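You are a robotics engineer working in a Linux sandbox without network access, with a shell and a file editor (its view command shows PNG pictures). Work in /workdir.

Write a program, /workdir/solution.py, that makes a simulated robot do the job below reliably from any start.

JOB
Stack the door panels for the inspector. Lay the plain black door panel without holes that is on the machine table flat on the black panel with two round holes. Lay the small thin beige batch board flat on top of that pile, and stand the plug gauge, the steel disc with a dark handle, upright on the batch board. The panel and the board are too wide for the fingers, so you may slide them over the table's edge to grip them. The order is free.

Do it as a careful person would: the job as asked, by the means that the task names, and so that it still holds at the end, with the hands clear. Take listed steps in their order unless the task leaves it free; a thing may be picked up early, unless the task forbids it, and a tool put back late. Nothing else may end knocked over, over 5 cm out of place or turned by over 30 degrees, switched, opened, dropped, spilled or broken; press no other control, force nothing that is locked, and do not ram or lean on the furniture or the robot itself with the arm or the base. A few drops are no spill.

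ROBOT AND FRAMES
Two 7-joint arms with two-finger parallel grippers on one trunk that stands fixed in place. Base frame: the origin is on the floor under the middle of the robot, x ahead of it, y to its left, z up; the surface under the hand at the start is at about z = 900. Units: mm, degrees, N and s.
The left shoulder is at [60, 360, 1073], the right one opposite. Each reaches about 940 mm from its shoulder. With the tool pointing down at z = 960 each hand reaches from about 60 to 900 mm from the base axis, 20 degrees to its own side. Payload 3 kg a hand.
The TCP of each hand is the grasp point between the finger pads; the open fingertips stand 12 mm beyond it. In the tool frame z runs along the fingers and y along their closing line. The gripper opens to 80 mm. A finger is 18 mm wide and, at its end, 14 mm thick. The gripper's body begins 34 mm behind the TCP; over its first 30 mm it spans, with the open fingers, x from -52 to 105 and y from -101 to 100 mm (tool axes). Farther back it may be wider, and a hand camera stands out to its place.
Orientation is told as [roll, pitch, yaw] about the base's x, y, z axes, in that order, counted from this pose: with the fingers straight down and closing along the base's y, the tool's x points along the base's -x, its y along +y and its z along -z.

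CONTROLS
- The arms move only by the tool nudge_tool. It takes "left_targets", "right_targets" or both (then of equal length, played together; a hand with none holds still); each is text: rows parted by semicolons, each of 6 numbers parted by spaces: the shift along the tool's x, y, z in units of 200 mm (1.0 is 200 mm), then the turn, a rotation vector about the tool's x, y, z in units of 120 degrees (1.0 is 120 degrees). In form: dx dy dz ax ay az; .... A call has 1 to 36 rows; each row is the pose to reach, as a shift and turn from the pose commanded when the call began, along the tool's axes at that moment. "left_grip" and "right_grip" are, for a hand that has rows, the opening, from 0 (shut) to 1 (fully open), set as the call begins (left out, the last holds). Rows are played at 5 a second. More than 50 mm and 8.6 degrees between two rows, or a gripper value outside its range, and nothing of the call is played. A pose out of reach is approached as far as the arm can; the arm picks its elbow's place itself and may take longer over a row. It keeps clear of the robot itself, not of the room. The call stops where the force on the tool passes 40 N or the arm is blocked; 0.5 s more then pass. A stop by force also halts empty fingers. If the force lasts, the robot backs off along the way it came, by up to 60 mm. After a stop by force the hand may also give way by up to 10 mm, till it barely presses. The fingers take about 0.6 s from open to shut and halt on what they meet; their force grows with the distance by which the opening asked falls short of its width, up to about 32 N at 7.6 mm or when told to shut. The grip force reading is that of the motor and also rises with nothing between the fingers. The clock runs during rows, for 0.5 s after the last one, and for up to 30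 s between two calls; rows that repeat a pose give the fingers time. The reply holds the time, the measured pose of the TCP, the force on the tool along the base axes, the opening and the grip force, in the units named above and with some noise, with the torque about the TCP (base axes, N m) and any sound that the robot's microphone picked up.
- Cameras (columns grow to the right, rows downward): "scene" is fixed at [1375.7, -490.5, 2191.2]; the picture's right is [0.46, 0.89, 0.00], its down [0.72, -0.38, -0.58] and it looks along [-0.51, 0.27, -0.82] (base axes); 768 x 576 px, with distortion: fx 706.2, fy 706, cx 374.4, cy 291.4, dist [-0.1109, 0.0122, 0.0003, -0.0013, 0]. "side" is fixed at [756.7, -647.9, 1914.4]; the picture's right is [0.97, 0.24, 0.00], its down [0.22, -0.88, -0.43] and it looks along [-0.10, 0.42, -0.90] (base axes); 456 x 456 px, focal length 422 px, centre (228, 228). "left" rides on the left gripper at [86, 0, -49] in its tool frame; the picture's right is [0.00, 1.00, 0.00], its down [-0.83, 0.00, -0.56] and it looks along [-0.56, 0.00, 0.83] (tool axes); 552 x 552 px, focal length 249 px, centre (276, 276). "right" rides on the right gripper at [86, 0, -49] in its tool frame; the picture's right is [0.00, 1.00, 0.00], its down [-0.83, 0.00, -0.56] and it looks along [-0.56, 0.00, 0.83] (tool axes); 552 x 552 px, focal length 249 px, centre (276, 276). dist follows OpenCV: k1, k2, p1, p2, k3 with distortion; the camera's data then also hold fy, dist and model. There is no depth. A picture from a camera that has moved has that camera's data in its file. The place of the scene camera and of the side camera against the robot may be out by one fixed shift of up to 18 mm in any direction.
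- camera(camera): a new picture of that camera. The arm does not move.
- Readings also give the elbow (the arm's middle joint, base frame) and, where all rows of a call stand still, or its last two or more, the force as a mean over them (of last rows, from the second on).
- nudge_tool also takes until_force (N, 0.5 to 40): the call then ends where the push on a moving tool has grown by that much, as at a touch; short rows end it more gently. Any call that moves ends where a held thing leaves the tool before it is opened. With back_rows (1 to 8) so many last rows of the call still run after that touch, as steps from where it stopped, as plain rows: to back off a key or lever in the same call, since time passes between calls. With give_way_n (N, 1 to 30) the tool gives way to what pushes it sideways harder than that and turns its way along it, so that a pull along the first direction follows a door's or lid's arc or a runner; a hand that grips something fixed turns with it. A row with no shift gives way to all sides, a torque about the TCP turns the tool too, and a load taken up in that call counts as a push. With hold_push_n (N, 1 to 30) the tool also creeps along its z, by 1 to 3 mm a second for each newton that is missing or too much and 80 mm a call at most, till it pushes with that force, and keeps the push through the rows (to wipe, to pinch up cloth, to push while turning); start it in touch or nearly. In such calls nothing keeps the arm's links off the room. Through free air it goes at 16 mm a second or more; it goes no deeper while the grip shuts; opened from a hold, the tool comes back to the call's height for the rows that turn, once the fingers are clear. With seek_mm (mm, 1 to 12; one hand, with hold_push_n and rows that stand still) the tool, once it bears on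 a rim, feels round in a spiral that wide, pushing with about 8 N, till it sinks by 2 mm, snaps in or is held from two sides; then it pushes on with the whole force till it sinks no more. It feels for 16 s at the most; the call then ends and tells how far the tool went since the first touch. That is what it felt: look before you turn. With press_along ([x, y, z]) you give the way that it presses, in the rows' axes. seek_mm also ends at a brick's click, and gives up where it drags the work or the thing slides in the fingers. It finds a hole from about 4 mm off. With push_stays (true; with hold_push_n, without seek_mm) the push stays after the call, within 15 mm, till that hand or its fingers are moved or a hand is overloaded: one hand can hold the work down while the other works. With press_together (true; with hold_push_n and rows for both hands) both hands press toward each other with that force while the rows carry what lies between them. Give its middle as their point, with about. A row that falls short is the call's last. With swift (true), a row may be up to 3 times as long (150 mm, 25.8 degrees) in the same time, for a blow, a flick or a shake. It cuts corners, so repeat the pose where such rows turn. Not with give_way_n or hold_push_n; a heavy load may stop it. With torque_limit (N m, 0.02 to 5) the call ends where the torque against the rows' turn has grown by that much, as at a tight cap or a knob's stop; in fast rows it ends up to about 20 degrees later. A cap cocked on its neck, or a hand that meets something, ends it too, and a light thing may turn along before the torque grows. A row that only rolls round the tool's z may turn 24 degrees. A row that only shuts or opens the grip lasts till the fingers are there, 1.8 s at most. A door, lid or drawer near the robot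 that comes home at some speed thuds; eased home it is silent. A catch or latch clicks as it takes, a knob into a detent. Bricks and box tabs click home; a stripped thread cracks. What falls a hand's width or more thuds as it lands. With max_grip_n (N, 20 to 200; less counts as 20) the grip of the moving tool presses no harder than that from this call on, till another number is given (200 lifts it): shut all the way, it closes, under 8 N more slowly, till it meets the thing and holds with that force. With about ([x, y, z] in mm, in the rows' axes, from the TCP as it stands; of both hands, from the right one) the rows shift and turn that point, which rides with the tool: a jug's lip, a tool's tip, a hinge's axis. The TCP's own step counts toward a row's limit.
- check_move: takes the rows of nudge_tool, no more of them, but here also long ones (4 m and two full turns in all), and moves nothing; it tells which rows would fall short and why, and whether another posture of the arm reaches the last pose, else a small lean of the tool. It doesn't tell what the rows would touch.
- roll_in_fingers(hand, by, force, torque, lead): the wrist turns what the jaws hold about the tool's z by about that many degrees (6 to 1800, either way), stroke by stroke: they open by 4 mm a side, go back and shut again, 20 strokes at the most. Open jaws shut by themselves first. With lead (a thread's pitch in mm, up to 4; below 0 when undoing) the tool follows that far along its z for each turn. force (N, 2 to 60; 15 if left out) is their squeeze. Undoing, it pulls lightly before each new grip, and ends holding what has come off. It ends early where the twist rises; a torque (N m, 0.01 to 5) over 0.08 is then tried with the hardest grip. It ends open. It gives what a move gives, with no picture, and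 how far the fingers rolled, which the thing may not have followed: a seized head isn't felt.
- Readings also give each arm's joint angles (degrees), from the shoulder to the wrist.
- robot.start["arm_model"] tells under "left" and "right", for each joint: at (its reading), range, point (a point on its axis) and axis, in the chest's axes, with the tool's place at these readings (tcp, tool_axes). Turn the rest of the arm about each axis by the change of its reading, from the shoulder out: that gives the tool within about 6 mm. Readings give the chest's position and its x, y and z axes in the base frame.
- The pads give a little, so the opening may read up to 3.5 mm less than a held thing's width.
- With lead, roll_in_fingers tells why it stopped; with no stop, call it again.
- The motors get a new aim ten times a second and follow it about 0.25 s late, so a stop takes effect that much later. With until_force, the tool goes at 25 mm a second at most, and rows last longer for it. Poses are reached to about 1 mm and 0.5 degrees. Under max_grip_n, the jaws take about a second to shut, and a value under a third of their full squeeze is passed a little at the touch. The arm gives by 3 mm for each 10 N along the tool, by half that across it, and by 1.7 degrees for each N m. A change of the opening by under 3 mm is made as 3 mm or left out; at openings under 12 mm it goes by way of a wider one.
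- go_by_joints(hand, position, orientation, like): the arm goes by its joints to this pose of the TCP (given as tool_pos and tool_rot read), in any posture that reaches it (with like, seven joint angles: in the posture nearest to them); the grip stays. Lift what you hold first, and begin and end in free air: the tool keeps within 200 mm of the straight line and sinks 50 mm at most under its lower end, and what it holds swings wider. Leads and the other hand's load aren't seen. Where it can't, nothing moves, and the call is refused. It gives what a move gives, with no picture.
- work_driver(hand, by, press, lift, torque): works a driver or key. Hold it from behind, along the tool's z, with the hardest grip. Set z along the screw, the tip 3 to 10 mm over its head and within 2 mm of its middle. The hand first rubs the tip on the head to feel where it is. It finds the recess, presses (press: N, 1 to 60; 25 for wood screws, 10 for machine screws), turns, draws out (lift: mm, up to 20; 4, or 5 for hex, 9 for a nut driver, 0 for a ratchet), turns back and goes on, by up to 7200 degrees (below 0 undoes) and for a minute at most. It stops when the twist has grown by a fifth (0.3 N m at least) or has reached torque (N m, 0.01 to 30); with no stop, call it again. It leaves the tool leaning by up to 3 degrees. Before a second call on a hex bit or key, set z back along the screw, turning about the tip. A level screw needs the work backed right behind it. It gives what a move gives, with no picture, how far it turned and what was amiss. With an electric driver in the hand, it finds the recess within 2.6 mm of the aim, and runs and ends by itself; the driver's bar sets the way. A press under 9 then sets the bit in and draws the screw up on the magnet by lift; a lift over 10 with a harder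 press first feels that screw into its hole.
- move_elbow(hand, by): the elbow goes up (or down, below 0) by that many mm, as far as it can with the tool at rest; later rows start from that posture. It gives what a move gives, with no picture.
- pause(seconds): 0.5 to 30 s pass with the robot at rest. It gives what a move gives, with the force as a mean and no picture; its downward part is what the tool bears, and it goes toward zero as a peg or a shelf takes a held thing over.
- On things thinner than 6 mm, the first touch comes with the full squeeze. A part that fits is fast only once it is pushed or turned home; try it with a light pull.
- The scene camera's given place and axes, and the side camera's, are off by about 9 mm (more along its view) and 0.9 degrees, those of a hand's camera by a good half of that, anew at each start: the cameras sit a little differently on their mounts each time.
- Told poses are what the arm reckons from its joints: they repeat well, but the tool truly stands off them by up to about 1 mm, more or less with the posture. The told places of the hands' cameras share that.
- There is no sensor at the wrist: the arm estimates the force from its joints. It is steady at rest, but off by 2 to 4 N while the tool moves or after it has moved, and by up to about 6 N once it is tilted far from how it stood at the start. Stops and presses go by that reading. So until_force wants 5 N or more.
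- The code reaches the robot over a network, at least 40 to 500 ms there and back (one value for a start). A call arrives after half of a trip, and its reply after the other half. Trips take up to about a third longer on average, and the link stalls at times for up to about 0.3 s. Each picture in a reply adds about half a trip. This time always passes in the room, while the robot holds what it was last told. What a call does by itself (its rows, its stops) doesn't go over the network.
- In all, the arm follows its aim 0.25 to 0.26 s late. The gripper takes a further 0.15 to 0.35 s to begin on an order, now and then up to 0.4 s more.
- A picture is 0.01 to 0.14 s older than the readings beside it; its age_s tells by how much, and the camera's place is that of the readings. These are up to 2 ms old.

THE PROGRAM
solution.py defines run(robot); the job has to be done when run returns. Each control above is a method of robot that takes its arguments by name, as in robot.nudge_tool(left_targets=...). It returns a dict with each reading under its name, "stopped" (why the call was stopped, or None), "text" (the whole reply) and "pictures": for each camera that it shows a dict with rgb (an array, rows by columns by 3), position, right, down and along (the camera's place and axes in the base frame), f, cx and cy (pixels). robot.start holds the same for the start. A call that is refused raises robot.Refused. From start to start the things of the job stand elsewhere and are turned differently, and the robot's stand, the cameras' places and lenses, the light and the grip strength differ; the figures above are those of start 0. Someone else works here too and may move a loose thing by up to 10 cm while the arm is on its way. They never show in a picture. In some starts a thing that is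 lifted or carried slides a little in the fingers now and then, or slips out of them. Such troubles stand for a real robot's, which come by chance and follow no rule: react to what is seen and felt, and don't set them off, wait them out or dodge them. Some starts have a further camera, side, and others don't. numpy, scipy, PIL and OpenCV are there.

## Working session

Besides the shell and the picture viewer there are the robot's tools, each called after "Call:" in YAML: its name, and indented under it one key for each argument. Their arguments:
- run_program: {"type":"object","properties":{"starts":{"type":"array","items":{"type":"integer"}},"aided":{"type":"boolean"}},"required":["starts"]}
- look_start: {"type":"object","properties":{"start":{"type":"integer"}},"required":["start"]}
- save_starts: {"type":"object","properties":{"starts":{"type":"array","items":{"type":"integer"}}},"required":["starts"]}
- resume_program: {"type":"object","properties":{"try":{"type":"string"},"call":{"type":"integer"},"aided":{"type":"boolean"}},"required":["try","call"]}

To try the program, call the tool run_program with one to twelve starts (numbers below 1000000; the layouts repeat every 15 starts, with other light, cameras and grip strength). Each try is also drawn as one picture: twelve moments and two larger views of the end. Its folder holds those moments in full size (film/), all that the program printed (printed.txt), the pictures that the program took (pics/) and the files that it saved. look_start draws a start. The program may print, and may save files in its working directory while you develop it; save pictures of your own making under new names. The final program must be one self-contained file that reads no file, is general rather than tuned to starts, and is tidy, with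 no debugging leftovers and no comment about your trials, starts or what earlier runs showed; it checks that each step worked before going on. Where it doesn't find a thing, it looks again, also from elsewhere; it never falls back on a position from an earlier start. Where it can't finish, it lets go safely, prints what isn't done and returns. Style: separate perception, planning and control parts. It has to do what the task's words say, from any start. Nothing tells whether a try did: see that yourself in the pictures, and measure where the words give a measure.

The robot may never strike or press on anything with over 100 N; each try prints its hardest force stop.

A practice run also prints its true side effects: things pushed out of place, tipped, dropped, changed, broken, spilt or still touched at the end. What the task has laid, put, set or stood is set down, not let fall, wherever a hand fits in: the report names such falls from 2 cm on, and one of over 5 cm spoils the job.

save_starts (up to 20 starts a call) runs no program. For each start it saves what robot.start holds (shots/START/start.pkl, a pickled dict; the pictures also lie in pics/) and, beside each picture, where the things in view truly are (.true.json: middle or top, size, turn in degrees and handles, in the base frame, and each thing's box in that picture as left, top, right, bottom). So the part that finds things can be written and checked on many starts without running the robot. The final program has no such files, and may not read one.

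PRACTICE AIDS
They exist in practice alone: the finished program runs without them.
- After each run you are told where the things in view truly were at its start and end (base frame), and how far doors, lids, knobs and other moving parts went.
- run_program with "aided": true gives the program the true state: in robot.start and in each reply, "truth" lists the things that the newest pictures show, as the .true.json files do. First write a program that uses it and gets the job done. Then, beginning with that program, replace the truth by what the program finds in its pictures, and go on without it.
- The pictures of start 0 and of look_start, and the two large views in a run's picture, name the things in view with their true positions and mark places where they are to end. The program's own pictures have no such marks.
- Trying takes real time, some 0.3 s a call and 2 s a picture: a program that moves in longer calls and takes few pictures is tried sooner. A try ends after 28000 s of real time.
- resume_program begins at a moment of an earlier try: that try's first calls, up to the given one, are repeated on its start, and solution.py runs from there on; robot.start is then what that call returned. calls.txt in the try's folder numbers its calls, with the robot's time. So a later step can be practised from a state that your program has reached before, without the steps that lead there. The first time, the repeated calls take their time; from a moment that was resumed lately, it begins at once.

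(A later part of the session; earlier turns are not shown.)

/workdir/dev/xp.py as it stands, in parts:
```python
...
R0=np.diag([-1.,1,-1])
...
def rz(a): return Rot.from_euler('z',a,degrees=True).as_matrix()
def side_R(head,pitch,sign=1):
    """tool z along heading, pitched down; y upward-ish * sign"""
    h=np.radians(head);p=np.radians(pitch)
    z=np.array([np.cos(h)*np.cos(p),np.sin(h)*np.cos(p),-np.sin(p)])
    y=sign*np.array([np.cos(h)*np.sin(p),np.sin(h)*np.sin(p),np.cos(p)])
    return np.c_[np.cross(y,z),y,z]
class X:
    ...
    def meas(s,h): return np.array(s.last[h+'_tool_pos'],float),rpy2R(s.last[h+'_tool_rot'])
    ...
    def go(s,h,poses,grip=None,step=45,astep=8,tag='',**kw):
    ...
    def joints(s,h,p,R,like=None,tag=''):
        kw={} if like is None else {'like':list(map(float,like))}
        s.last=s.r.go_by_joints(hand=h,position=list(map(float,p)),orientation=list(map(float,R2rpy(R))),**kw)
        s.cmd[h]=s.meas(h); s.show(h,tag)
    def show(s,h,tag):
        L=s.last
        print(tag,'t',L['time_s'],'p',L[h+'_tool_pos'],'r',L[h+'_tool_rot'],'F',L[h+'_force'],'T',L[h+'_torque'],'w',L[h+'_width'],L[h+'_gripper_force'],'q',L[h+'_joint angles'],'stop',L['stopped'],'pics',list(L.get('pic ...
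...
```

Call:
save_starts:
  starts: [15,16,17,18,19,20,21,22,23,24,25,26,27,28,29,30,31,32,33,34]

```text
shots/15: start.pkl, pics/000_scene.true.json, pics/000_right.true.json, pics/000_left.true.json, pics/000_side.true.json
shots/16: start.pkl, pics/000_scene.true.json, pics/000_right.true.json, pics/000_left.true.json, pics/000_side.true.json
shots/17: start.pkl, pics/000_scene.true.json, pics/000_right.true.json, pics/000_left.true.json, pics/000_side.true.json
shots/18: start.pkl, pics/000_scene.true.json, pics/000_right.true.json, pics/000_left.true.json, pics/000_side.true.json
shots/19: start.pkl, pics/000_scene.true.json, pics/000_right.true.json, pics/000_left.true.json, pics/000_side.true.json
shots/20: start.pkl, pics/000_scene.true.json, pics/000_right.true.json, pics/000_left.true.json, pics/000_side.true.json
shots/21: start.pkl, pics/000_scene.true.json, pics/000_right.true.json, pics/000_left.true.json, pics/000_side.true.json
shots/22: start.pkl, pics/000_scene.true.json, pics/000_right.true.json, pics/000_left.true.json, pics/000_side.true.json
shots/23: start.pkl, pics/000_scene.true.json, pics/000_right.true.json, pics/000_left.true.json, pics/000_side.true.json
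shots/24: start.pkl, pics/000_scene.true.json, pics/000_right.true.json, pics/000_left.true.json, pics/000_side.true.json
shots/25: start.pkl, pics/000_scene.true.json, pics/000_right.true.json, pics/000_left.true.json, pics/000_side.true.json
shots/26: start.pkl, pics/000_scene.true.json, pics/000_right.true.json, pics/000_left.true.json, pics/000_side.true.json
shots/27: start.pkl, pics/000_scene.true.json, pics/000_right.true.json, pics/000_left.true.json, pics/000_side.true.json
shots/28: start.pkl, pics/000_scene.true.json, pics/000_right.true.json, pics/000_left.true.json, pics/000_side.true.json
shots/29: start.pkl, pics/000_scene.true.json, pics/000_right.true.json, pics/000_left.true.json, pics/000_side.true.json
shots/30: start.pkl, pics/000_scene.true.json, pics/000_right.true.json, pics/000_left.true.json, pics/000_side.true.json
shots/31: start.pkl, pics/000_scene.true.json, pics/000_right.true.json, pics/000_left.true.json, pics/000_side.true.json
shots/32: start.pkl, pics/000_scene.true.json, pics/000_right.true.json, pics/000_left.true.json, pics/000_side.true.json
shots/33: start.pkl, pics/000_scene.true.json, pics/000_right.true.json, pics/000_left.true.json, pics/000_side.true.json
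shots/34: start.pkl, pics/000_scene.true.json, pics/000_right.true.json, pics/000_left.true.json, pics/000_side.true.json
```

Call:
run_program:
  starts: [3,4,8,19,22,23,33,34]
  aided: true

```text
start 3: the program ran to its end; ended at 3 s after 1 calls; force stops 0; side effects: none; picture: runs/009_start3/film.png
truly, at the start (base frame, mm): door panel middle [741.0, -124.0, 909.0], turned 74.0 degrees; bored door panel middle [383.0, -453.0, 909.0], turned -141.0 degrees; batch board middle [91.0, -632.0, 903.0], turned -62.0 degrees; plug gauge middle [444.0, -701.0, 938.0], turned 50.0 degrees; counter reset button middle [604.0, -816.0, 1175.0], slid to -0.0 (shut 0.0, open 5.0); motor start button middle [653.0, -766.0, 1085.0], slid to -0.0 (shut 0.0, open 5.0); motor stop button middle [604.0, -816.0, 1085.0], slid to -0.0 (shut 0.0, open 5.0); first head switch middle [547.0, -865.0, 1085.0], turned to 90.0 degrees (shut 0.0, open 90.0); bore button middle [706.0, -713.0, 1085.0], slid to -0.0 (shut 0.0, open 5.0)
truly, at the end (base frame, mm): door panel middle [741.0, -124.0, 909.0], turned 74.0 degrees; bored door panel middle [383.0, -453.0, 909.0], turned -141.0 degrees; batch board middle [91.0, -632.0, 903.0], turned -62.0 degrees; plug gauge middle [444.0, -701.0, 938.0], turned 50.0 degrees; counter reset button middle [604.0, -816.0, 1175.0], slid to -0.0 (shut 0.0, open 5.0); motor start button middle [653.0, -766.0, 1085.0], slid to -0.0 (shut 0.0, open 5.0); motor stop button middle [604.0, -816.0, 1085.0], slid to -0.0 (shut 0.0, open 5.0); first head switch middle [547.0, -865.0, 1085.0], turned to 90.0 degrees (shut 0.0, open 90.0); bore button middle [706.0, -713.0, 1085.0], slid to -0.0 (shut 0.0, open 5.0)
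truly, parts that move: counter reset button slides from 0 (shut) to 5 (open) mm: -0 at the start, -0 to -0 on the way, -0 at the end; motor start button slides from 0 (shut) to 5 (open) mm: -0 at the start, -0 to -0 on the way, -0 at the end; motor stop button slides from 0 (shut) to 5 (open) mm: -0 at the start, -0 to -0 on the way, -0 at the end; first head switch turns from 0 (shut) to 90 (open) degrees: 90 at the start, 90 to 90 on the way, 90 at the end; bore button slides from 0 (shut) to 5 (open) mm: -0 at the start, -0 to -0 on the way, -0 at the end
GRIP 19.1 19.4 0.0 ['scene', 'right', 'left', 'side']

start 4: the program ran to its end; ended at 3 s after 1 calls; force stops 0; side effects: none; picture: runs/009_start4/film.png
truly, at the start (base frame, mm): door panel middle [726.0, -235.0, 909.0], turned 105.0 degrees; bored door panel middle [370.0, -606.0, 909.0], turned -150.0 degrees; batch board middle [166.0, -804.0, 903.0], turned 139.0 degrees; plug gauge middle [697.0, -812.0, 938.0], turned 89.0 degrees; second cup bit middle [746.0, -238.0, 1102.0], turned to 0.0 degrees (shut 0.0, open 360.0)
truly, at the end (base frame, mm): door panel middle [726.0, -235.0, 909.0], turned 105.0 degrees; bored door panel middle [370.0, -606.0, 909.0], turned -150.0 degrees; batch board middle [166.0, -804.0, 903.0], turned 139.0 degrees; plug gauge middle [697.0, -812.0, 938.0], turned 89.0 degrees; second cup bit middle [746.0, -238.0, 1102.0], turned to 0.0 degrees (shut 0.0, open 360.0)
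truly, parts that move: second cup bit turns from 0 (shut) to 360 (open) degrees: 0 at the start, 0 to 0 on the way, 0 at the end
GRIP 16.0 16.0 0.0 ['scene', 'right', 'left', 'side']

start 8: the program ran to its end; ended at 3 s after 1 calls; force stops 0; side effects: none; picture: runs/009_start8/film.png
truly, at the start (base frame, mm): door panel middle [791.0, -180.0, 909.0], turned -82.0 degrees; bored door panel middle [337.0, -605.0, 909.0], turned 47.0 degrees; batch board middle [51.0, -817.0, 903.0], turned -168.0 degrees; plug gauge middle [702.0, -505.0, 938.0], turned 165.0 degrees; second cup bit middle [746.0, -238.0, 1102.0], turned to 0.0 degrees (shut 0.0, open 360.0)
truly, at the end (base frame, mm): door panel middle [791.0, -180.0, 909.0], turned -82.0 degrees; bored door panel middle [337.0, -605.0, 909.0], turned 47.0 degrees; batch board middle [51.0, -817.0, 903.0], turned -168.0 degrees; plug gauge middle [702.0, -505.0, 938.0], turned 165.0 degrees; second cup bit middle [746.0, -238.0, 1102.0], turned to 0.0 degrees (shut 0.0, open 360.0)
truly, parts that move: second cup bit turns from 0 (shut) to 360 (open) degrees: 0 at the start, 0 to 0 on the way, 0 at the end
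GRIP 23.1 25.1 0.0 ['scene', 'right', 'left', 'side']

start 19: the program ran to its end; ended at 3 s after 1 calls; force stops 0; side effects: none; picture: runs/009_start19/film.png
truly, at the start (base frame, mm): door panel middle [726.0, -235.0, 909.0], turned 105.0 degrees; bored door panel middle [370.0, -606.0, 909.0], turned -150.0 degrees; batch board middle [166.0, -804.0, 903.0], turned 139.0 degrees; plug gauge middle [697.0, -812.0, 938.0], turned 89.0 degrees; second cup bit middle [746.0, -238.0, 1102.0], turned to 0.0 degrees (shut 0.0, open 360.0); second boring head middle [745.0, -237.0, 1290.0], slid to -0.0 (shut 0.0, open 192.0); second depth wheel middle [713.0, -205.0, 1398.0], turned to 180.0 degrees (shut 0.0, open 180.0); first cup bit middle [918.0, -65.0, 1102.0], turned to 0.0 degrees (shut 0.0, open 360.0); first boring head middle [917.0, -64.0, 1290.0], slid to -0.0 (shut 0.0, open 192.0)
truly, at the end (base frame, mm): door panel middle [726.0, -235.0, 909.0], turned 105.0 degrees; bored door panel middle [370.0, -606.0, 909.0], turned -150.0 degrees; batch board middle [166.0, -804.0, 903.0], turned 139.0 degrees; plug gauge middle [697.0, -812.0, 938.0], turned 89.0 degrees; second cup bit middle [746.0, -238.0, 1102.0], turned to 0.0 degrees (shut 0.0, open 360.0); second boring head middle [745.0, -237.0, 1290.0], slid to -0.0 (shut 0.0, open 192.0); second depth wheel middle [713.0, -205.0, 1398.0], turned to 180.0 degrees (shut 0.0, open 180.0); first cup bit middle [918.0, -65.0, 1102.0], turned to 0.0 degrees (shut 0.0, open 360.0); first boring head middle [917.0, -64.0, 1290.0], slid to -0.0 (shut 0.0, open 192.0)
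truly, parts that move: second cup bit turns from 0 (shut) to 360 (open) degrees: 0 at the start, 0 to 0 on the way, 0 at the end; second boring head slides from 0 (shut) to 192 (open) mm: -0 at the start, -0 to -0 on the way, -0 at the end; second depth wheel turns from 0 (shut) to 180 (open) degrees: 180 at the start, 180 to 180 on the way, 180 at the end; first cup bit turns from 0 (shut) to 360 (open) degrees: 0 at the start, 0 to 0 on the way, 0 at the end; first boring head slides from 0 (shut) to 192 (open) mm: -0 at the start, -0 to -0 on the way, -0 at the end
GRIP 25.8 26.0 0.0 ['scene', 'right', 'left', 'side']

start 22: the program ran to its end; ended at 3 s after 1 calls; force stops 0; side effects: none; picture: runs/009_start22/film.png
truly, at the start (base frame, mm): door panel middle [827.0, -116.0, 909.0], turned -166.0 degrees; bored door panel middle [465.0, -590.0, 909.0], turned -141.0 degrees; batch board middle [188.0, -706.0, 903.0], turned 155.0 degrees; plug gauge middle [665.0, -417.0, 938.0], turned -20.0 degrees
truly, at the end (base frame, mm): door panel middle [827.0, -116.0, 909.0], turned -166.0 degrees; bored door panel middle [465.0, -590.0, 909.0], turned -141.0 degrees; batch board middle [188.0, -706.0, 903.0], turned 155.0 degrees; plug gauge middle [665.0, -417.0, 938.0], turned -20.0 degrees
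GRIP 28.6 28.2 0.0 ['scene', 'right', 'left', 'side']

start 23: the program ran to its end; ended at 3 s after 1 calls; force stops 0; side effects: none; picture: runs/009_start23/film.png
truly, at the start (base frame, mm): door panel middle [791.0, -180.0, 909.0], turned -82.0 degrees; bored door panel middle [337.0, -605.0, 909.0], turned 47.0 degrees; batch board middle [51.0, -817.0, 903.0], turned -168.0 degrees; plug gauge middle [702.0, -505.0, 938.0], turned 165.0 degrees; second cup bit middle [746.0, -238.0, 1102.0], turned to 0.0 degrees (shut 0.0, open 360.0); second boring head middle [745.0, -237.0, 1290.0], slid to -0.0 (shut 0.0, open 192.0); second depth wheel middle [713.0, -205.0, 1398.0], turned to 180.0 degrees (shut 0.0, open 180.0); first boring head middle [917.0, -64.0, 1290.0], slid to -0.0 (shut 0.0, open 192.0)
truly, at the end (base frame, mm): door panel middle [791.0, -180.0, 909.0], turned -82.0 degrees; bored door panel middle [337.0, -605.0, 909.0], turned 47.0 degrees; batch board middle [51.0, -817.0, 903.0], turned -168.0 degrees; plug gauge middle [702.0, -505.0, 938.0], turned 165.0 degrees; second cup bit middle [746.0, -238.0, 1102.0], turned to 0.0 degrees (shut 0.0, open 360.0); second boring head middle [745.0, -237.0, 1290.0], slid to -0.0 (shut 0.0, open 192.0); second depth wheel middle [713.0, -205.0, 1398.0], turned to 180.0 degrees (shut 0.0, open 180.0); first boring head middle [917.0, -64.0, 1290.0], slid to -0.0 (shut 0.0, open 192.0)
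truly, parts that move: second cup bit turns from 0 (shut) to 360 (open) degrees: 0 at the start, 0 to 0 on the way, 0 at the end; second boring head slides from 0 (shut) to 192 (open) mm: -0 at the start, -0 to -0 on the way, -0 at the end; second depth wheel turns from 0 (shut) to 180 (open) degrees: 180 at the start, 180 to 180 on the way, 180 at the end; first boring head slides from 0 (shut) to 192 (open) mm: -0 at the start, -0 to -0 on the way, -0 at the end
GRIP 18.5 16.0 0.0 ['scene', 'right', 'left', 'side']

start 33: the program ran to its end; ended at 3 s after 1 calls; force stops 0; side effects: none; picture: runs/009_start33/film.png
truly, at the start (base frame, mm): door panel middle [741.0, -124.0, 909.0], turned 74.0 degrees; bored door panel middle [383.0, -453.0, 909.0], turned -141.0 degrees; batch board middle [91.0, -632.0, 903.0], turned -62.0 degrees; plug gauge middle [444.0, -701.0, 938.0], turned 50.0 degrees; second cup bit middle [710.0, -132.0, 1102.0], turned to 0.0 degrees (shut 0.0, open 360.0); second boring head middle [709.0, -131.0, 1290.0], slid to -0.0 (shut 0.0, open 192.0); second depth wheel middle [678.0, -99.0, 1398.0], turned to 180.0 degrees (shut 0.0, open 180.0); first cup bit middle [883.0, 41.0, 1102.0], turned to 0.0 degrees (shut 0.0, open 360.0); first boring head middle [882.0, 42.0, 1290.0], slid to -0.0 (shut 0.0, open 192.0); first depth wheel middle [850.0, 73.0, 1398.0], turned to 180.0 degrees (shut 0.0, open 180.0); motor start button middle [653.0, -766.0, 1085.0], slid to -0.0 (shut 0.0, open 5.0)
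truly, at the end (base frame, mm): door panel middle [741.0, -124.0, 909.0], turned 74.0 degrees; bored door panel middle [383.0, -453.0, 909.0], turned -141.0 degrees; batch board middle [91.0, -632.0, 903.0], turned -62.0 degrees; plug gauge middle [444.0, -701.0, 938.0], turned 50.0 degrees; second cup bit middle [710.0, -132.0, 1102.0], turned to 0.0 degrees (shut 0.0, open 360.0); second boring head middle [709.0, -131.0, 1290.0], slid to -0.0 (shut 0.0, open 192.0); second depth wheel middle [678.0, -99.0, 1398.0], turned to 180.0 degrees (shut 0.0, open 180.0); first cup bit middle [883.0, 41.0, 1102.0], turned to 0.0 degrees (shut 0.0, open 360.0); first boring head middle [882.0, 42.0, 1290.0], slid to -0.0 (shut 0.0, open 192.0); first depth wheel middle [850.0, 73.0, 1398.0], turned to 180.0 degrees (shut 0.0, open 180.0); bore button middle [706.0, -713.0, 1085.0], slid to -0.0 (shut 0.0, open 5.0); motor start button middle [653.0, -766.0, 1085.0], slid to -0.0 (shut 0.0, open 5.0)
truly, parts that move: second cup bit turns from 0 (shut) to 360 (open) degrees: 0 at the start, 0 to 0 on the way, 0 at the end; second boring head slides from 0 (shut) to 192 (open) mm: -0 at the start, -0 to -0 on the way, -0 at the end; second depth wheel turns from 0 (shut) to 180 (open) degrees: 180 at the start, 180 to 180 on the way, 180 at the end; first cup bit turns from 0 (shut) to 360 (open) degrees: 0 at the start, 0 to 0 on the way, 0 at the end; first boring head slides from 0 (shut) to 192 (open) mm: -0 at the start, -0 to -0 on the way, -0 at the end; first depth wheel turns from 0 (shut) to 180 (open) degrees: 180 at the start, 180 to 180 on the way, 180 at the end; motor start button slides from 0 (shut) to 5 (open) mm: -0 at the start, -0 to -0 on the way, -0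 at the end; bore button slides from 0 (shut) to 5 (open) mm: -0 at the start, -0 to -0 on the way, -0 at the end
GRIP 16.8 19.2 0.0 ['scene', 'right', 'left', 'side']

start 34: the program ran to its end; ended at 3 s after 1 calls; force stops 0; side effects: none; picture: runs/009_start34/film.png
truly, at the start (base frame, mm): door panel middle [726.0, -235.0, 909.0], turned 105.0 degrees; bored door panel middle [370.0, -606.0, 909.0], turned -150.0 degrees; batch board middle [166.0, -804.0, 903.0], turned 139.0 degrees; plug gauge middle [697.0, -812.0, 938.0], turned 89.0 degrees; second cup bit middle [746.0, -238.0, 1102.0], turned to 0.0 degrees (shut 0.0, open 360.0); second boring head middle [745.0, -237.0, 1290.0], slid to -0.0 (shut 0.0, open 192.0); first cup bit middle [918.0, -65.0, 1102.0], turned to 0.0 degrees (shut 0.0, open 360.0); first boring head middle [917.0, -64.0, 1290.0], slid to -0.0 (shut 0.0, open 192.0)
truly, at the end (base frame, mm): door panel middle [726.0, -235.0, 909.0], turned 105.0 degrees; bored door panel middle [370.0, -606.0, 909.0], turned -150.0 degrees; batch board middle [166.0, -804.0, 903.0], turned 139.0 degrees; plug gauge middle [697.0, -812.0, 938.0], turned 89.0 degrees; second cup bit middle [746.0, -238.0, 1102.0], turned to 0.0 degrees (shut 0.0, open 360.0); second boring head middle [745.0, -237.0, 1290.0], slid to -0.0 (shut 0.0, open 192.0); first cup bit middle [918.0, -65.0, 1102.0], turned to 0.0 degrees (shut 0.0, open 360.0); first boring head middle [917.0, -64.0, 1290.0], slid to -0.0 (shut 0.0, open 192.0)
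truly, parts that move: second cup bit turns from 0 (shut) to 360 (open) degrees: 0 at the start, 0 to 0 on the way, 0 at the end; second boring head slides from 0 (shut) to 192 (open) mm: -0 at the start, -0 to -0 on the way, -0 at the end; first cup bit turns from 0 (shut) to 360 (open) degrees: 0 at the start, 0 to 0 on the way, 0 at the end; first boring head slides from 0 (shut) to 192 (open) mm: -0 at the start, -0 to -0 on the way, -0 at the end
GRIP 14.4 15.6 0.0 ['scene', 'right', 'left', 'side']
```

```bash
cd /workdir
cat > solution.py <<'E'
import sys; sys.path.insert(0,'/workdir/dev')
from xp import *
def run(robot):
    x=X(robot); h='right'
    x.show=lambda h,tag: tag and print(tag,'p',x.last[h+'_tool_pos'],'Fz',x.last[h+'_force'][2],'w',x.last[h+'_width'],x.last[h+'_gripper_force'],x.last['stopped'] or '',[v for k,v in x.last.items() if 'out of' in k] or '',end='')
    def tr():
        for t in robot.camera(camera='scene')['truth']:
            if t['name']=='bored door panel':
                p,R=x.meas(h); print('  in hand',np.round(R.T@(np.array(t['centre'])-p)),'yaw',t['yaw'],'tilt',t['tilt'],t['foot_top_z']); return t
    x.go('left',[([400,350,1200],None)])
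    x.go(h,[x.cmd[h]]*5,grip=0,tag='empty')
    t=tr(); c=np.array(t['centre'])+[0,0,9]
    x.go(h,[(c+[-30,0,40],R0)],grip=1.0)
    x.go(h,[(c+[-30,0,0],R0)],until_force=6)
    p,R=x.cmd[h]
    x.go(h,[(p+[0,0,-3],None),(p+[-65,-10,-3],None),(p+[-65,-10,100],None)],step=15,tag='drag')
    t=tr(); c=np.array(t['centre']); a=t['yaw']-90
    d=np.array([np.cos(np.radians(a)),np.sin(np.radians(a)),0])
    g=c-d*(112.5-38); Rg=side_R(a,0,1)
    x.go(h,[(g-d*80+[0,0,150],None)])
    x.joints(h,g-d*80+[0,0,120],Rg,like=[15.8,-7.3,34,154,-137,63,-108])
    x.go(h,[(g-d*80,Rg),(g-d*20,Rg)]); x.go(h,[(g,Rg)],step=5,tag='in'); tr()
    x.go(h,[(g,Rg)]*5,grip=0,tag='shut'); tr()
    x.go(h,[(g+[0,0,100],Rg)],step=8,tag='lift'); tr()
    robot.camera(camera='right')
    x.go(h,[(g+[0,-60,130],Rg),(g+[0,0,100],Rg)],step=20,tag='shake'); tr()
    x.go(h,[(g+[0,-30,170],side_R(a,30,1))],step=20,astep=4,tag='pitch30'); tr()
    x.go(h,[(g+[0,-120,170],None),(g+[0,-30,170],None)],step=30,tag='shake'); tr()
    x.last=robot.pause(seconds=20); x.show(h,'wait'); tr()
E
```

```text
(no output)
```

Call:
run_program:
  starts: [15,30,45]
  aided: true

```text
start 15: the program ran to its end; ended at 57 s after 25 calls; force stops 0; side effects: bored door tipped; bored door was pushed out of place; bored door is still touched; picture: runs/010_start15/film.png
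truly, at the start (base frame, mm): door panel middle [654.0, 456.0, 909.0], turned -112.0 degrees; bored door panel middle [662.0, -10.0, 909.0], turned 102.0 degrees; batch board middle [756.0, -522.0, 903.0], turned -113.0 degrees; plug gauge middle [852.0, -103.0, 938.0], turned -107.0 degrees; second cup bit middle [696.0, 359.0, 1102.0], turned to 0.0 degrees (shut 0.0, open 360.0); second boring head middle [694.0, 359.0, 1290.0], slid to -0.0 (shut 0.0, open 192.0); second depth wheel middle [650.0, 359.0, 1398.0], turned to 180.0 degrees (shut 0.0, open 180.0)
truly, at the end (base frame, mm): door panel middle [654.0, 456.0, 909.0], turned -112.0 degrees; bored door panel middle [589.0, -53.0, 1008.0], turned 102.0 degrees; batch board middle [756.0, -522.0, 903.0], turned -113.0 degrees; plug gauge middle [852.0, -103.0, 938.0], turned -107.0 degrees; second boring head middle [694.0, 359.0, 1290.0], slid to -0.0 (shut 0.0, open 192.0); second cup bit middle [696.0, 359.0, 1102.0], turned to 0.0 degrees (shut 0.0, open 360.0); second depth wheel middle [650.0, 359.0, 1398.0], turned to 180.0 degrees (shut 0.0, open 180.0); first boring head middle [694.0, 603.0, 1290.0], slid to -0.0 (shut 0.0, open 192.0); first cup bit middle [696.0, 603.0, 1102.0], turned to 0.0 degrees (shut 0.0, open 360.0)
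truly, parts that move: second cup bit turns from 0 (shut) to 360 (open) degrees: 0 at the start, 0 to 0 on the way, 0 at the end; second boring head slides from 0 (shut) to 192 (open) mm: -0 at the start, -0 to -0 on the way, -0 at the end; second depth wheel turns from 0 (shut) to 180 (open) degrees: 180 at the start, 180 to 180 on the way, 180 at the end; first boring head slides from 0 (shut) to 192 (open) mm: -0 at the start, -0 to -0 on the way, -0 at the end; first cup bit turns from 0 (shut) to 360 (open) degrees: 0 at the start, 0 to 0 on the way, 0 at the end
empty p [512.7, -319.8, 1102.1] Fz 0.4 w 0.0 15.6    in hand [-149.  310.  193.] yaw 102.0 tilt 0 [900.0, 918.0]
drag p [566.7, -20.5, 1027.0] Fz 0.3 w 79.8 0.0    in hand [-38.   2. 118.] yaw 102.0 tilt 0 [900.0, 918.0]
in p [530.8, -34.4, 909.2] Fz -1.5 w 79.8 0.1    in hand [ 0. -0. 79.] yaw 102.0 tilt 0 [900.0, 918.0]
shut p [531.2, -35.1, 909.1] Fz -1.1 w 17.9 20.1    in hand [ 1. -0. 79.] yaw 102.0 tilt 0 [900.0, 918.0]
lift p [531.4, -35.3, 1008.9] Fz -10.1 w 28.1 19.9    in hand [  2. -35.  78.] yaw 102.0 tilt 25 [916.0, 1031.0]
shake p [531.8, -35.0, 1009.4] Fz -9.9 w 28.9 20.0    in hand [  1. -36.  77.] yaw 102.0 tilt 26 [914.0, 1032.0]
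pitch30 p [531.1, -65.0, 1079.8] Fz -10.6 w 24.3 20.2    in hand [ -0. -33.  86.] yaw 102.0 tilt 53 [912.0, 1103.0]
shake p [531.7, -66.1, 1079.3] Fz -10.6 w 24.3 19.5    in hand [  1. -32.  87.] yaw 102.0 tilt 53 [912.0, 1102.0]
wait p [531.2, -66.3, 1079.5] Fz -10.4 w 24.3 19.6    in hand [  1. -32.  87.] yaw 102.0 tilt 52 [914.0, 1102.0]

start 30: the program ran to its end; ended at 57 s after 25 calls; force stops 0; side effects: bored door was pushed out of place; bored door is still touched; picture: runs/010_start30/film.png
truly, at the start (base frame, mm): door panel middle [654.0, 456.0, 909.0], turned -112.0 degrees; bored door panel middle [662.0, -10.0, 909.0], turned 102.0 degrees; batch board middle [756.0, -522.0, 903.0], turned -113.0 degrees; plug gauge middle [852.0, -103.0, 938.0], turned -107.0 degrees; second cup bit middle [696.0, 359.0, 1102.0], turned to 0.0 degrees (shut 0.0, open 360.0); second boring head middle [694.0, 359.0, 1290.0], slid to -0.0 (shut 0.0, open 192.0); second depth wheel middle [650.0, 359.0, 1398.0], turned to 180.0 degrees (shut 0.0, open 180.0); first cup bit middle [695.0, 603.0, 1102.0], turned to 0.0 degrees (shut 0.0, open 360.0)
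truly, at the end (base frame, mm): door panel middle [654.0, 456.0, 909.0], turned -112.0 degrees; bored door panel middle [596.0, -50.0, 1039.0], turned 102.0 degrees; batch board middle [756.0, -522.0, 903.0], turned -113.0 degrees; plug gauge middle [852.0, -103.0, 938.0], turned -107.0 degrees; second boring head middle [694.0, 359.0, 1290.0], slid to -0.0 (shut 0.0, open 192.0); second cup bit middle [696.0, 359.0, 1102.0], turned to 0.0 degrees (shut 0.0, open 360.0); second depth wheel middle [650.0, 359.0, 1398.0], turned to 180.0 degrees (shut 0.0, open 180.0); first boring head middle [694.0, 603.0, 1290.0], slid to -0.0 (shut 0.0, open 192.0); first cup bit middle [695.0, 603.0, 1102.0], turned to 0.0 degrees (shut 0.0, open 360.0)
truly, parts that move: second cup bit turns from 0 (shut) to 360 (open) degrees: 0 at the start, 0 to 0 on the way, 0 at the end; second boring head slides from 0 (shut) to 192 (open) mm: -0 at the start, -0 to -0 on the way, -0 at the end; second depth wheel turns from 0 (shut) to 180 (open) degrees: 180 at the start, 180 to 180 on the way, 180 at the end; first cup bit turns from 0 (shut) to 360 (open) degrees: 0 at the start, 0 to 0 on the way, 0 at the end; first boring head slides from 0 (shut) to 192 (open) mm: -0 at the start, -0 to -0 on the way, -0 at the end
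empty p [493.0, -318.4, 1114.1] Fz 0.1 w 0.0 30.2    in hand [-169.  308.  205.] yaw 102.0 tilt 0 [900.0, 918.0]
drag p [566.5, -20.2, 1027.7] Fz 0.4 w 80.0 0.0    in hand [-36.   1. 119.] yaw 102.0 tilt 0 [900.0, 918.0]
in p [529.0, -34.9, 908.7] Fz 2.7 w 80.0 0.0    in hand [ 0.  1. 79.] yaw 102.0 tilt 0 [900.0, 918.0]
shut p [529.7, -35.0, 909.0] Fz 8.8 w 18.0 39.2    in hand [ 1.  0. 78.] yaw 102.0 tilt 0 [900.0, 918.0]
lift p [529.8, -34.6, 1008.4] Fz -9.0 w 18.0 39.0    in hand [ 1. -0. 78.] yaw 102.0 tilt 0 [998.0, 1018.0]
shake p [529.9, -34.5, 1008.9] Fz -8.8 w 18.0 39.2    in hand [ 1. -1. 78.] yaw 102.0 tilt 0 [998.0, 1018.0]
pitch30 p [530.0, -64.3, 1079.5] Fz -9.6 w 18.0 38.7    in hand [ 0. -0. 78.] yaw 102.0 tilt 30 [975.0, 1106.0]
shake p [530.2, -65.1, 1079.1] Fz -8.2 w 18.0 39.2    in hand [ 1. -1. 79.] yaw 102.0 tilt 30 [974.0, 1104.0]
wait p [530.4, -64.9, 1079.2] Fz -8.9 w 18.0 39.6    in hand [ 1. -1. 78.] yaw 102.0 tilt 30 [974.0, 1104.0]

start 45: the program ran to its end; ended at 46 s after 25 calls; force stops 8, the hardest at 49 N; side effects: none; picture: runs/010_start45/film.png
truly, at the start (base frame, mm): door panel middle [654.0, 456.0, 909.0], turned -112.0 degrees; bored door panel middle [662.0, -10.0, 909.0], turned 102.0 degrees; batch board middle [756.0, -522.0, 903.0], turned -113.0 degrees; plug gauge middle [852.0, -103.0, 938.0], turned -107.0 degrees; second cup bit middle [696.0, 359.0, 1102.0], turned to 0.0 degrees (shut 0.0, open 360.0); second boring head middle [694.0, 359.0, 1290.0], slid to -0.0 (shut 0.0, open 192.0); second depth wheel middle [650.0, 359.0, 1398.0], turned to 180.0 degrees (shut 0.0, open 180.0)
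truly, at the end (base frame, mm): door panel middle [654.0, 456.0, 909.0], turned -112.0 degrees; bored door panel middle [662.0, -10.0, 909.0], turned 102.0 degrees; batch board middle [756.0, -522.0, 903.0], turned -113.0 degrees; plug gauge middle [852.0, -103.0, 938.0], turned -107.0 degrees; second boring head middle [694.0, 359.0, 1290.0], slid to -0.0 (shut 0.0, open 192.0); second cup bit middle [696.0, 359.0, 1102.0], turned to 0.0 degrees (shut 0.0, open 360.0); second depth wheel middle [650.0, 359.0, 1398.0], turned to 180.0 degrees (shut 0.0, open 180.0); first boring head middle [694.0, 603.0, 1290.0], slid to -0.0 (shut 0.0, open 192.0); first cup bit middle [696.0, 603.0, 1102.0], turned to 0.0 degrees (shut 0.0, open 360.0)
truly, parts that move: second cup bit turns from 0 (shut) to 360 (open) degrees: 0 at the start, 0 to 0 on the way, 0 at the end; second boring head slides from 0 (shut) to 192 (open) mm: -0 at the start, -0 to -0 on the way, -0 at the end; second depth wheel turns from 0 (shut) to 180 (open) degrees: 180 at the start, 180 to 180 on the way, 180 at the end; first boring head slides from 0 (shut) to 192 (open) mm: -0 at the start, -0 to -0 on the way, -0 at the end; first cup bit turns from 0 (shut) to 360 (open) degrees: 0 at the start, 0 to 0 on the way, 0 at the end; machine cupboard door turns from 0 (shut) to 110 (open) degrees: 0 at the start, 0 to 0 on the way, 0 at the end
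empty p [509.6, -278.7, 1178.2] Fz 0.0 w 0.0 22.7    in hand [-152.  269.  269.] yaw 102.0 tilt 0 [900.0, 918.0]
drag p [630.8, -9.4, 927.7] Fz -1.7 w 79.6 0.0 stopped in row 3 (right hand): the force on the tool passed its limit at 40 N (the readings are from after the stop); the commanded pose is now the measured one   in hand [-31.  -1.  19.] yaw 102.0 tilt 0 [900.0, 918.0]
in p [543.7, -34.7, 906.8] Fz -1.1 w 79.6 0.1 stopped in row 5 (right hand): the force on the tool passed its limit at 42 N (the readings are from after the stop); the commanded pose is now the measured one   in hand [  0.   7. 121.] yaw 102.0 tilt 0 [900.0, 918.0]
shut p [543.4, -34.7, 903.4] Fz -4.6 w 39.2 1.3 stopped in row 2 (right hand): the force on the tool passed its limit at 49 N (the readings are from after the stop); the commanded pose is now the measured one   in hand [  1.  13. 121.] yaw 102.0 tilt 0 [900.0, 918.0]
lift p [546.0, -32.7, 927.1] Fz -1.8 w 77.8 1.1 stopped in row 7 (right hand): the force on the tool passed its limit at 45 N (the readings are from after the stop); the commanded pose is now the measured one   in hand [ -1.  -6. 119.] yaw 102.0 tilt 0 [900.0, 918.0]
shake p [546.5, -33.8, 928.4] Fz -3.3 w 79.9 0.1 stopped in row 3 (right hand): the force on the tool passed its limit at 49 N (the readings are from after the stop); the commanded pose is now the measured one   in hand [ -2.  -6. 119.] yaw 102.0 tilt 0 [900.0, 918.0]
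pitch30 p [547.9, -34.2, 928.6] Fz -6.5 w 79.9 0.1 stopped in row 2 (right hand): the force on the tool passed its limit at 45 N (the readings are from after the stop); the commanded pose is now the measured one   in hand [ -2.  -1. 118.] yaw 102.0 tilt 0 [900.0, 918.0]
shake p [547.8, -34.7, 928.6] Fz -3.8 w 79.9 0.2 stopped in row 2 (right hand): the force on the tool passed its limit at 49 N (the readings are from after the stop); the commanded pose is now the measured one   in hand [ -3.   0. 118.] yaw 102.0 tilt 0 [900.0, 918.0]
wait p [547.1, -34.8, 928.5] Fz -1.2 w 79.9 0.0    in hand [ -3.   0. 119.] yaw 102.0 tilt 0 [900.0, 918.0]
```

```bash
cd /workdir
cat > solution.py <<'E'
import sys; sys.path.insert(0,'/workdir/dev')
from xp import *
def run(robot):
    x=X(robot); h='right'
    x.show=lambda h,tag: tag and print(tag,x.last[h+'_tool_pos'],x.last[h+'_force'],(x.last['stopped'] or '')[:70],end='')
    def tr():
        for t in robot.camera(camera='scene')['truth']:
            if t['name']=='bored door panel': print('  panel',t['centre'][:2],t['yaw']); return t
    c=np.array([662,-10,918.])
    x.go(h,[(c+[-30,0,40],R0)],grip=1.0)
    x.go(h,[(c+[-30,0,0],R0)],until_force=6,tag='touch'); print(x.last['text'].split('\n')[-4:-2])
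    p,R=x.cmd[h]
    x.go(h,[(p+[0,0,-3],None)]*3,tag='press'); print()
    for k in range(1,7):
        x.go(h,[(p+[-3*k,0,-3],None)],tag='step'); print()
    tr()
    for sp,dx in((3,-48),(6,0),(10,-50),(15,10)):
        x.go(h,[(p+[dx,0,-3],None)],step=sp,tag='speed %d'%sp); tr()
E
```

```text
(no output)
```

Call:
run_program:
  starts: [45]
  aided: true

```text
start 45: the program ran to its end; ended at 19 s after 18 calls; force stops 1, the hardest at 40 N; side effects: bored door is still touched; picture: runs/011_start45/film.png
truly, at the start (base frame, mm): door panel middle [654.0, 456.0, 909.0], turned -112.0 degrees; bored door panel middle [662.0, -10.0, 909.0], turned 102.0 degrees; batch board middle [756.0, -522.0, 903.0], turned -113.0 degrees; plug gauge middle [852.0, -103.0, 938.0], turned -107.0 degrees; second cup bit middle [696.0, 359.0, 1102.0], turned to 0.0 degrees (shut 0.0, open 360.0); second boring head middle [694.0, 359.0, 1290.0], slid to -0.0 (shut 0.0, open 192.0); second depth wheel middle [650.0, 359.0, 1398.0], turned to 180.0 degrees (shut 0.0, open 180.0)
truly, at the end (base frame, mm): door panel middle [654.0, 456.0, 909.0], turned -112.0 degrees; bored door panel middle [678.0, -16.0, 909.0], turned 96.0 degrees; batch board middle [756.0, -522.0, 903.0], turned -113.0 degrees; plug gauge middle [852.0, -103.0, 938.0], turned -107.0 degrees; second cup bit middle [696.0, 359.0, 1102.0], turned to 0.0 degrees (shut 0.0, open 360.0); second boring head middle [694.0, 359.0, 1290.0], slid to -0.0 (shut 0.0, open 192.0); second depth wheel middle [650.0, 359.0, 1398.0], turned to 180.0 degrees (shut 0.0, open 180.0)
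truly, parts that move: second cup bit turns from 0 (shut) to 360 (open) degrees: 0 at the start, 0 to 0 on the way, 0 at the end; second boring head slides from 0 (shut) to 192 (open) mm: -0 at the start, -0 to -0 on the way, -0 at the end; second depth wheel turns from 0 (shut) to 180 (open) degrees: 180 at the start, 180 to 180 on the way, 180 at the end
touch [631.2, -9.1, 927.7] [-1.0, -0.1, 0.1] stopped in row 1 (right hand): the force on the tool changed by as muc["right joints allow a turn about the tool's z of: [90.0, -270.0]", 'chest position: [-0.0, 0.0, 1072.9]']
press [632.0, -9.2, 927.6] [-2.6, 0.4, 1.9] stopped in row 3 (right hand): the force on the tool passed its limit 
step [629.6, -9.5, 927.5] [-0.8, -1.1, 9.4] 
step [626.8, -8.7, 927.4] [1.1, 0.7, 4.8] 
step [623.7, -9.3, 927.6] [-0.4, -0.4, 7.9] 
step [620.5, -8.9, 927.5] [0.4, -0.7, 5.7] 
step [618.0, -9.1, 927.4] [-0.2, -0.6, 3.5] 
step [614.6, -8.8, 927.6] [2.4, 1.0, 5.0] 
  panel [659.0, -10.0] 102.0
speed 3 [585.5, -8.8, 927.6] [4.2, 1.0, 2.3]   panel [633.0, -13.0] 99.0
speed 6 [631.2, -8.5, 927.4] [-2.5, 0.8, 6.7]   panel [665.0, -15.0] 97.0
speed 10 [583.4, -9.1, 927.6] [2.9, 1.2, 4.9]   panel [623.0, -14.0] 97.0
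speed 15 [642.2, -9.8, 927.4] [-1.8, -0.5, 7.8]   panel [678.0, -16.0] 96.0
```

```bash
cd /workdir; cat > solution.py <<'E'
import sys; sys.path.insert(0,'/workdir/dev')
from xp import *
def run(robot):
    x=X(robot); h='right'
    x.show=lambda h,tag: tag and print(tag,'z',x.last[h+'_tool_pos'][2],'cmd %.1f'%x.cmd[h][0][2],x.last[h+'_force'],(x.last['stopped'] or '')[:17],(x.last['stopped'] or '')[50:80])
    def tr():
        for t in robot.camera(camera='scene')['truth']:
            if t['name']=='bored door panel': print('  panel',t['centre'][:2],t['yaw']); return t
    c=np.array([662,-10,918.])
    x.go(h,[(c+[0,0,20],R0)],grip=1.0)
    for rate,lim in((0.4,15),(0.8,15),(1.5,15),(0.4,25),(0.8,25),(1.5,25)):
        x.go(h,[(c+[0,0,12],R0)]*3)
        x.go(h,[(c+[0,0,3],R0)],step=rate,until_force=lim,tag='rate %.1f lim %d'%(rate,lim))
        x.last=robot.pause(seconds=1); x.show(h,'    rest')
        x.go(h,[(c+[0,0,14],R0)])
    x.go(h,[(c+[0,0,12],R0)]*3)
    x.go(h,[(c+[0,0,2],R0)],step=.4,tag='press')
    x.go(h,[(c+[-50,0,2],rz(10)@R0)],step=10,tag='drag'); tr()
    x.go(h,[(c+[0,0,2],rz(20)@R0)],step=10,tag='drag'); tr()
    x.go(h,[(c+[0,-50,2],rz(35)@R0)],step=10,tag='drag'); tr()
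    x.go(h,[(c+[0,0,2],rz(50)@R0)],step=10,tag='drag'); tr()
    x.go(h,[(c+[0,0,2],rz(40)@R0)],astep=1,tag='twist'); tr()
    x.go(h,[(c+[0,0,32],None)],step=10,tag='up'); tr()
E
```

```text
(no output)
```

Call:
run_program:
  starts: [45]
  aided: true

```text
start 45: the program ran to its end; ended at 61 s after 39 calls; force stops 0; side effects: bored door was pushed out of place; picture: runs/012_start45/film.png
truly, at the start (base frame, mm): door panel middle [654.0, 456.0, 909.0], turned -112.0 degrees; bored door panel middle [662.0, -10.0, 909.0], turned 102.0 degrees; batch board middle [756.0, -522.0, 903.0], turned -113.0 degrees; plug gauge middle [852.0, -103.0, 938.0], turned -107.0 degrees; second cup bit middle [696.0, 359.0, 1102.0], turned to 0.0 degrees (shut 0.0, open 360.0); second boring head middle [694.0, 359.0, 1290.0], slid to -0.0 (shut 0.0, open 192.0); second depth wheel middle [650.0, 359.0, 1398.0], turned to 180.0 degrees (shut 0.0, open 180.0)
truly, at the end (base frame, mm): door panel middle [654.0, 456.0, 909.0], turned -112.0 degrees; bored door panel middle [653.0, 2.0, 909.0], turned 155.0 degrees; batch board middle [756.0, -522.0, 903.0], turned -113.0 degrees; plug gauge middle [856.0, -107.0, 938.0], turned -110.0 degrees; second cup bit middle [696.0, 359.0, 1102.0], turned to 0.0 degrees (shut 0.0, open 360.0); second boring head middle [694.0, 359.0, 1290.0], slid to -0.0 (shut 0.0, open 192.0); second depth wheel middle [650.0, 359.0, 1398.0], turned to 180.0 degrees (shut 0.0, open 180.0)
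truly, parts that move: second cup bit turns from 0 (shut) to 360 (open) degrees: 0 at the start, 0 to 0 on the way, 0 at the end; second boring head slides from 0 (shut) to 192 (open) mm: -0 at the start, -0 to -0 on the way, -0 at the end; second depth wheel turns from 0 (shut) to 180 (open) degrees: 180 at the start, 180 to 180 on the way, 180 at the end
rate 0.4 lim 15 z 927.4 cmd 921.0 [-4.0, -3.8, 11.0]  
    rest z 927.4 cmd 921.0 [-3.8, -3.6, 11.1]  
rate 0.8 lim 15 z 927.5 cmd 921.0 [-2.8, 0.3, 9.3]  
    rest z 927.5 cmd 921.0 [-2.8, 0.3, 9.5]  
rate 1.5 lim 15 z 927.5 cmd 921.0 [-1.9, 0.3, 10.9]  
    rest z 927.5 cmd 921.0 [-1.9, 0.1, 11.1]  
rate 0.4 lim 25 z 927.6 cmd 921.0 [-5.1, -1.3, 11.3]  
    rest z 927.6 cmd 921.0 [-5.1, -1.2, 11.2]  
rate 0.8 lim 25 z 927.5 cmd 921.0 [-2.8, 2.8, 10.2]  
    rest z 927.5 cmd 921.0 [-2.9, 2.6, 10.3]  
rate 1.5 lim 25 z 927.5 cmd 921.0 [-3.2, -1.4, 10.2]  
    rest z 927.5 cmd 921.0 [-3.4, -1.5, 10.3]  
press z 927.4 cmd 920.0 [-4.3, -2.8, 14.2]  
drag z 927.5 cmd 920.0 [3.4, 0.5, 12.8]  
  panel [617.0, -6.0] 115.0
drag z 927.5 cmd 920.0 [-4.9, -0.8, 14.3]  
  panel [660.0, -4.0] 129.0
drag z 927.6 cmd 920.0 [-2.6, 0.7, 11.6]  
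  panel [656.0, -37.0] 139.0
drag z 927.5 cmd 920.0 [-3.5, -7.0, 14.5]  
  panel [653.0, 2.0] 155.0
twist z 927.7 cmd 920.0 [-2.4, -0.7, 14.3]  
  panel [653.0, 2.0] 155.0
up z 949.4 cmd 950.0 [0.8, 0.3, -1.2]  
  panel [653.0, 2.0] 155.0
```

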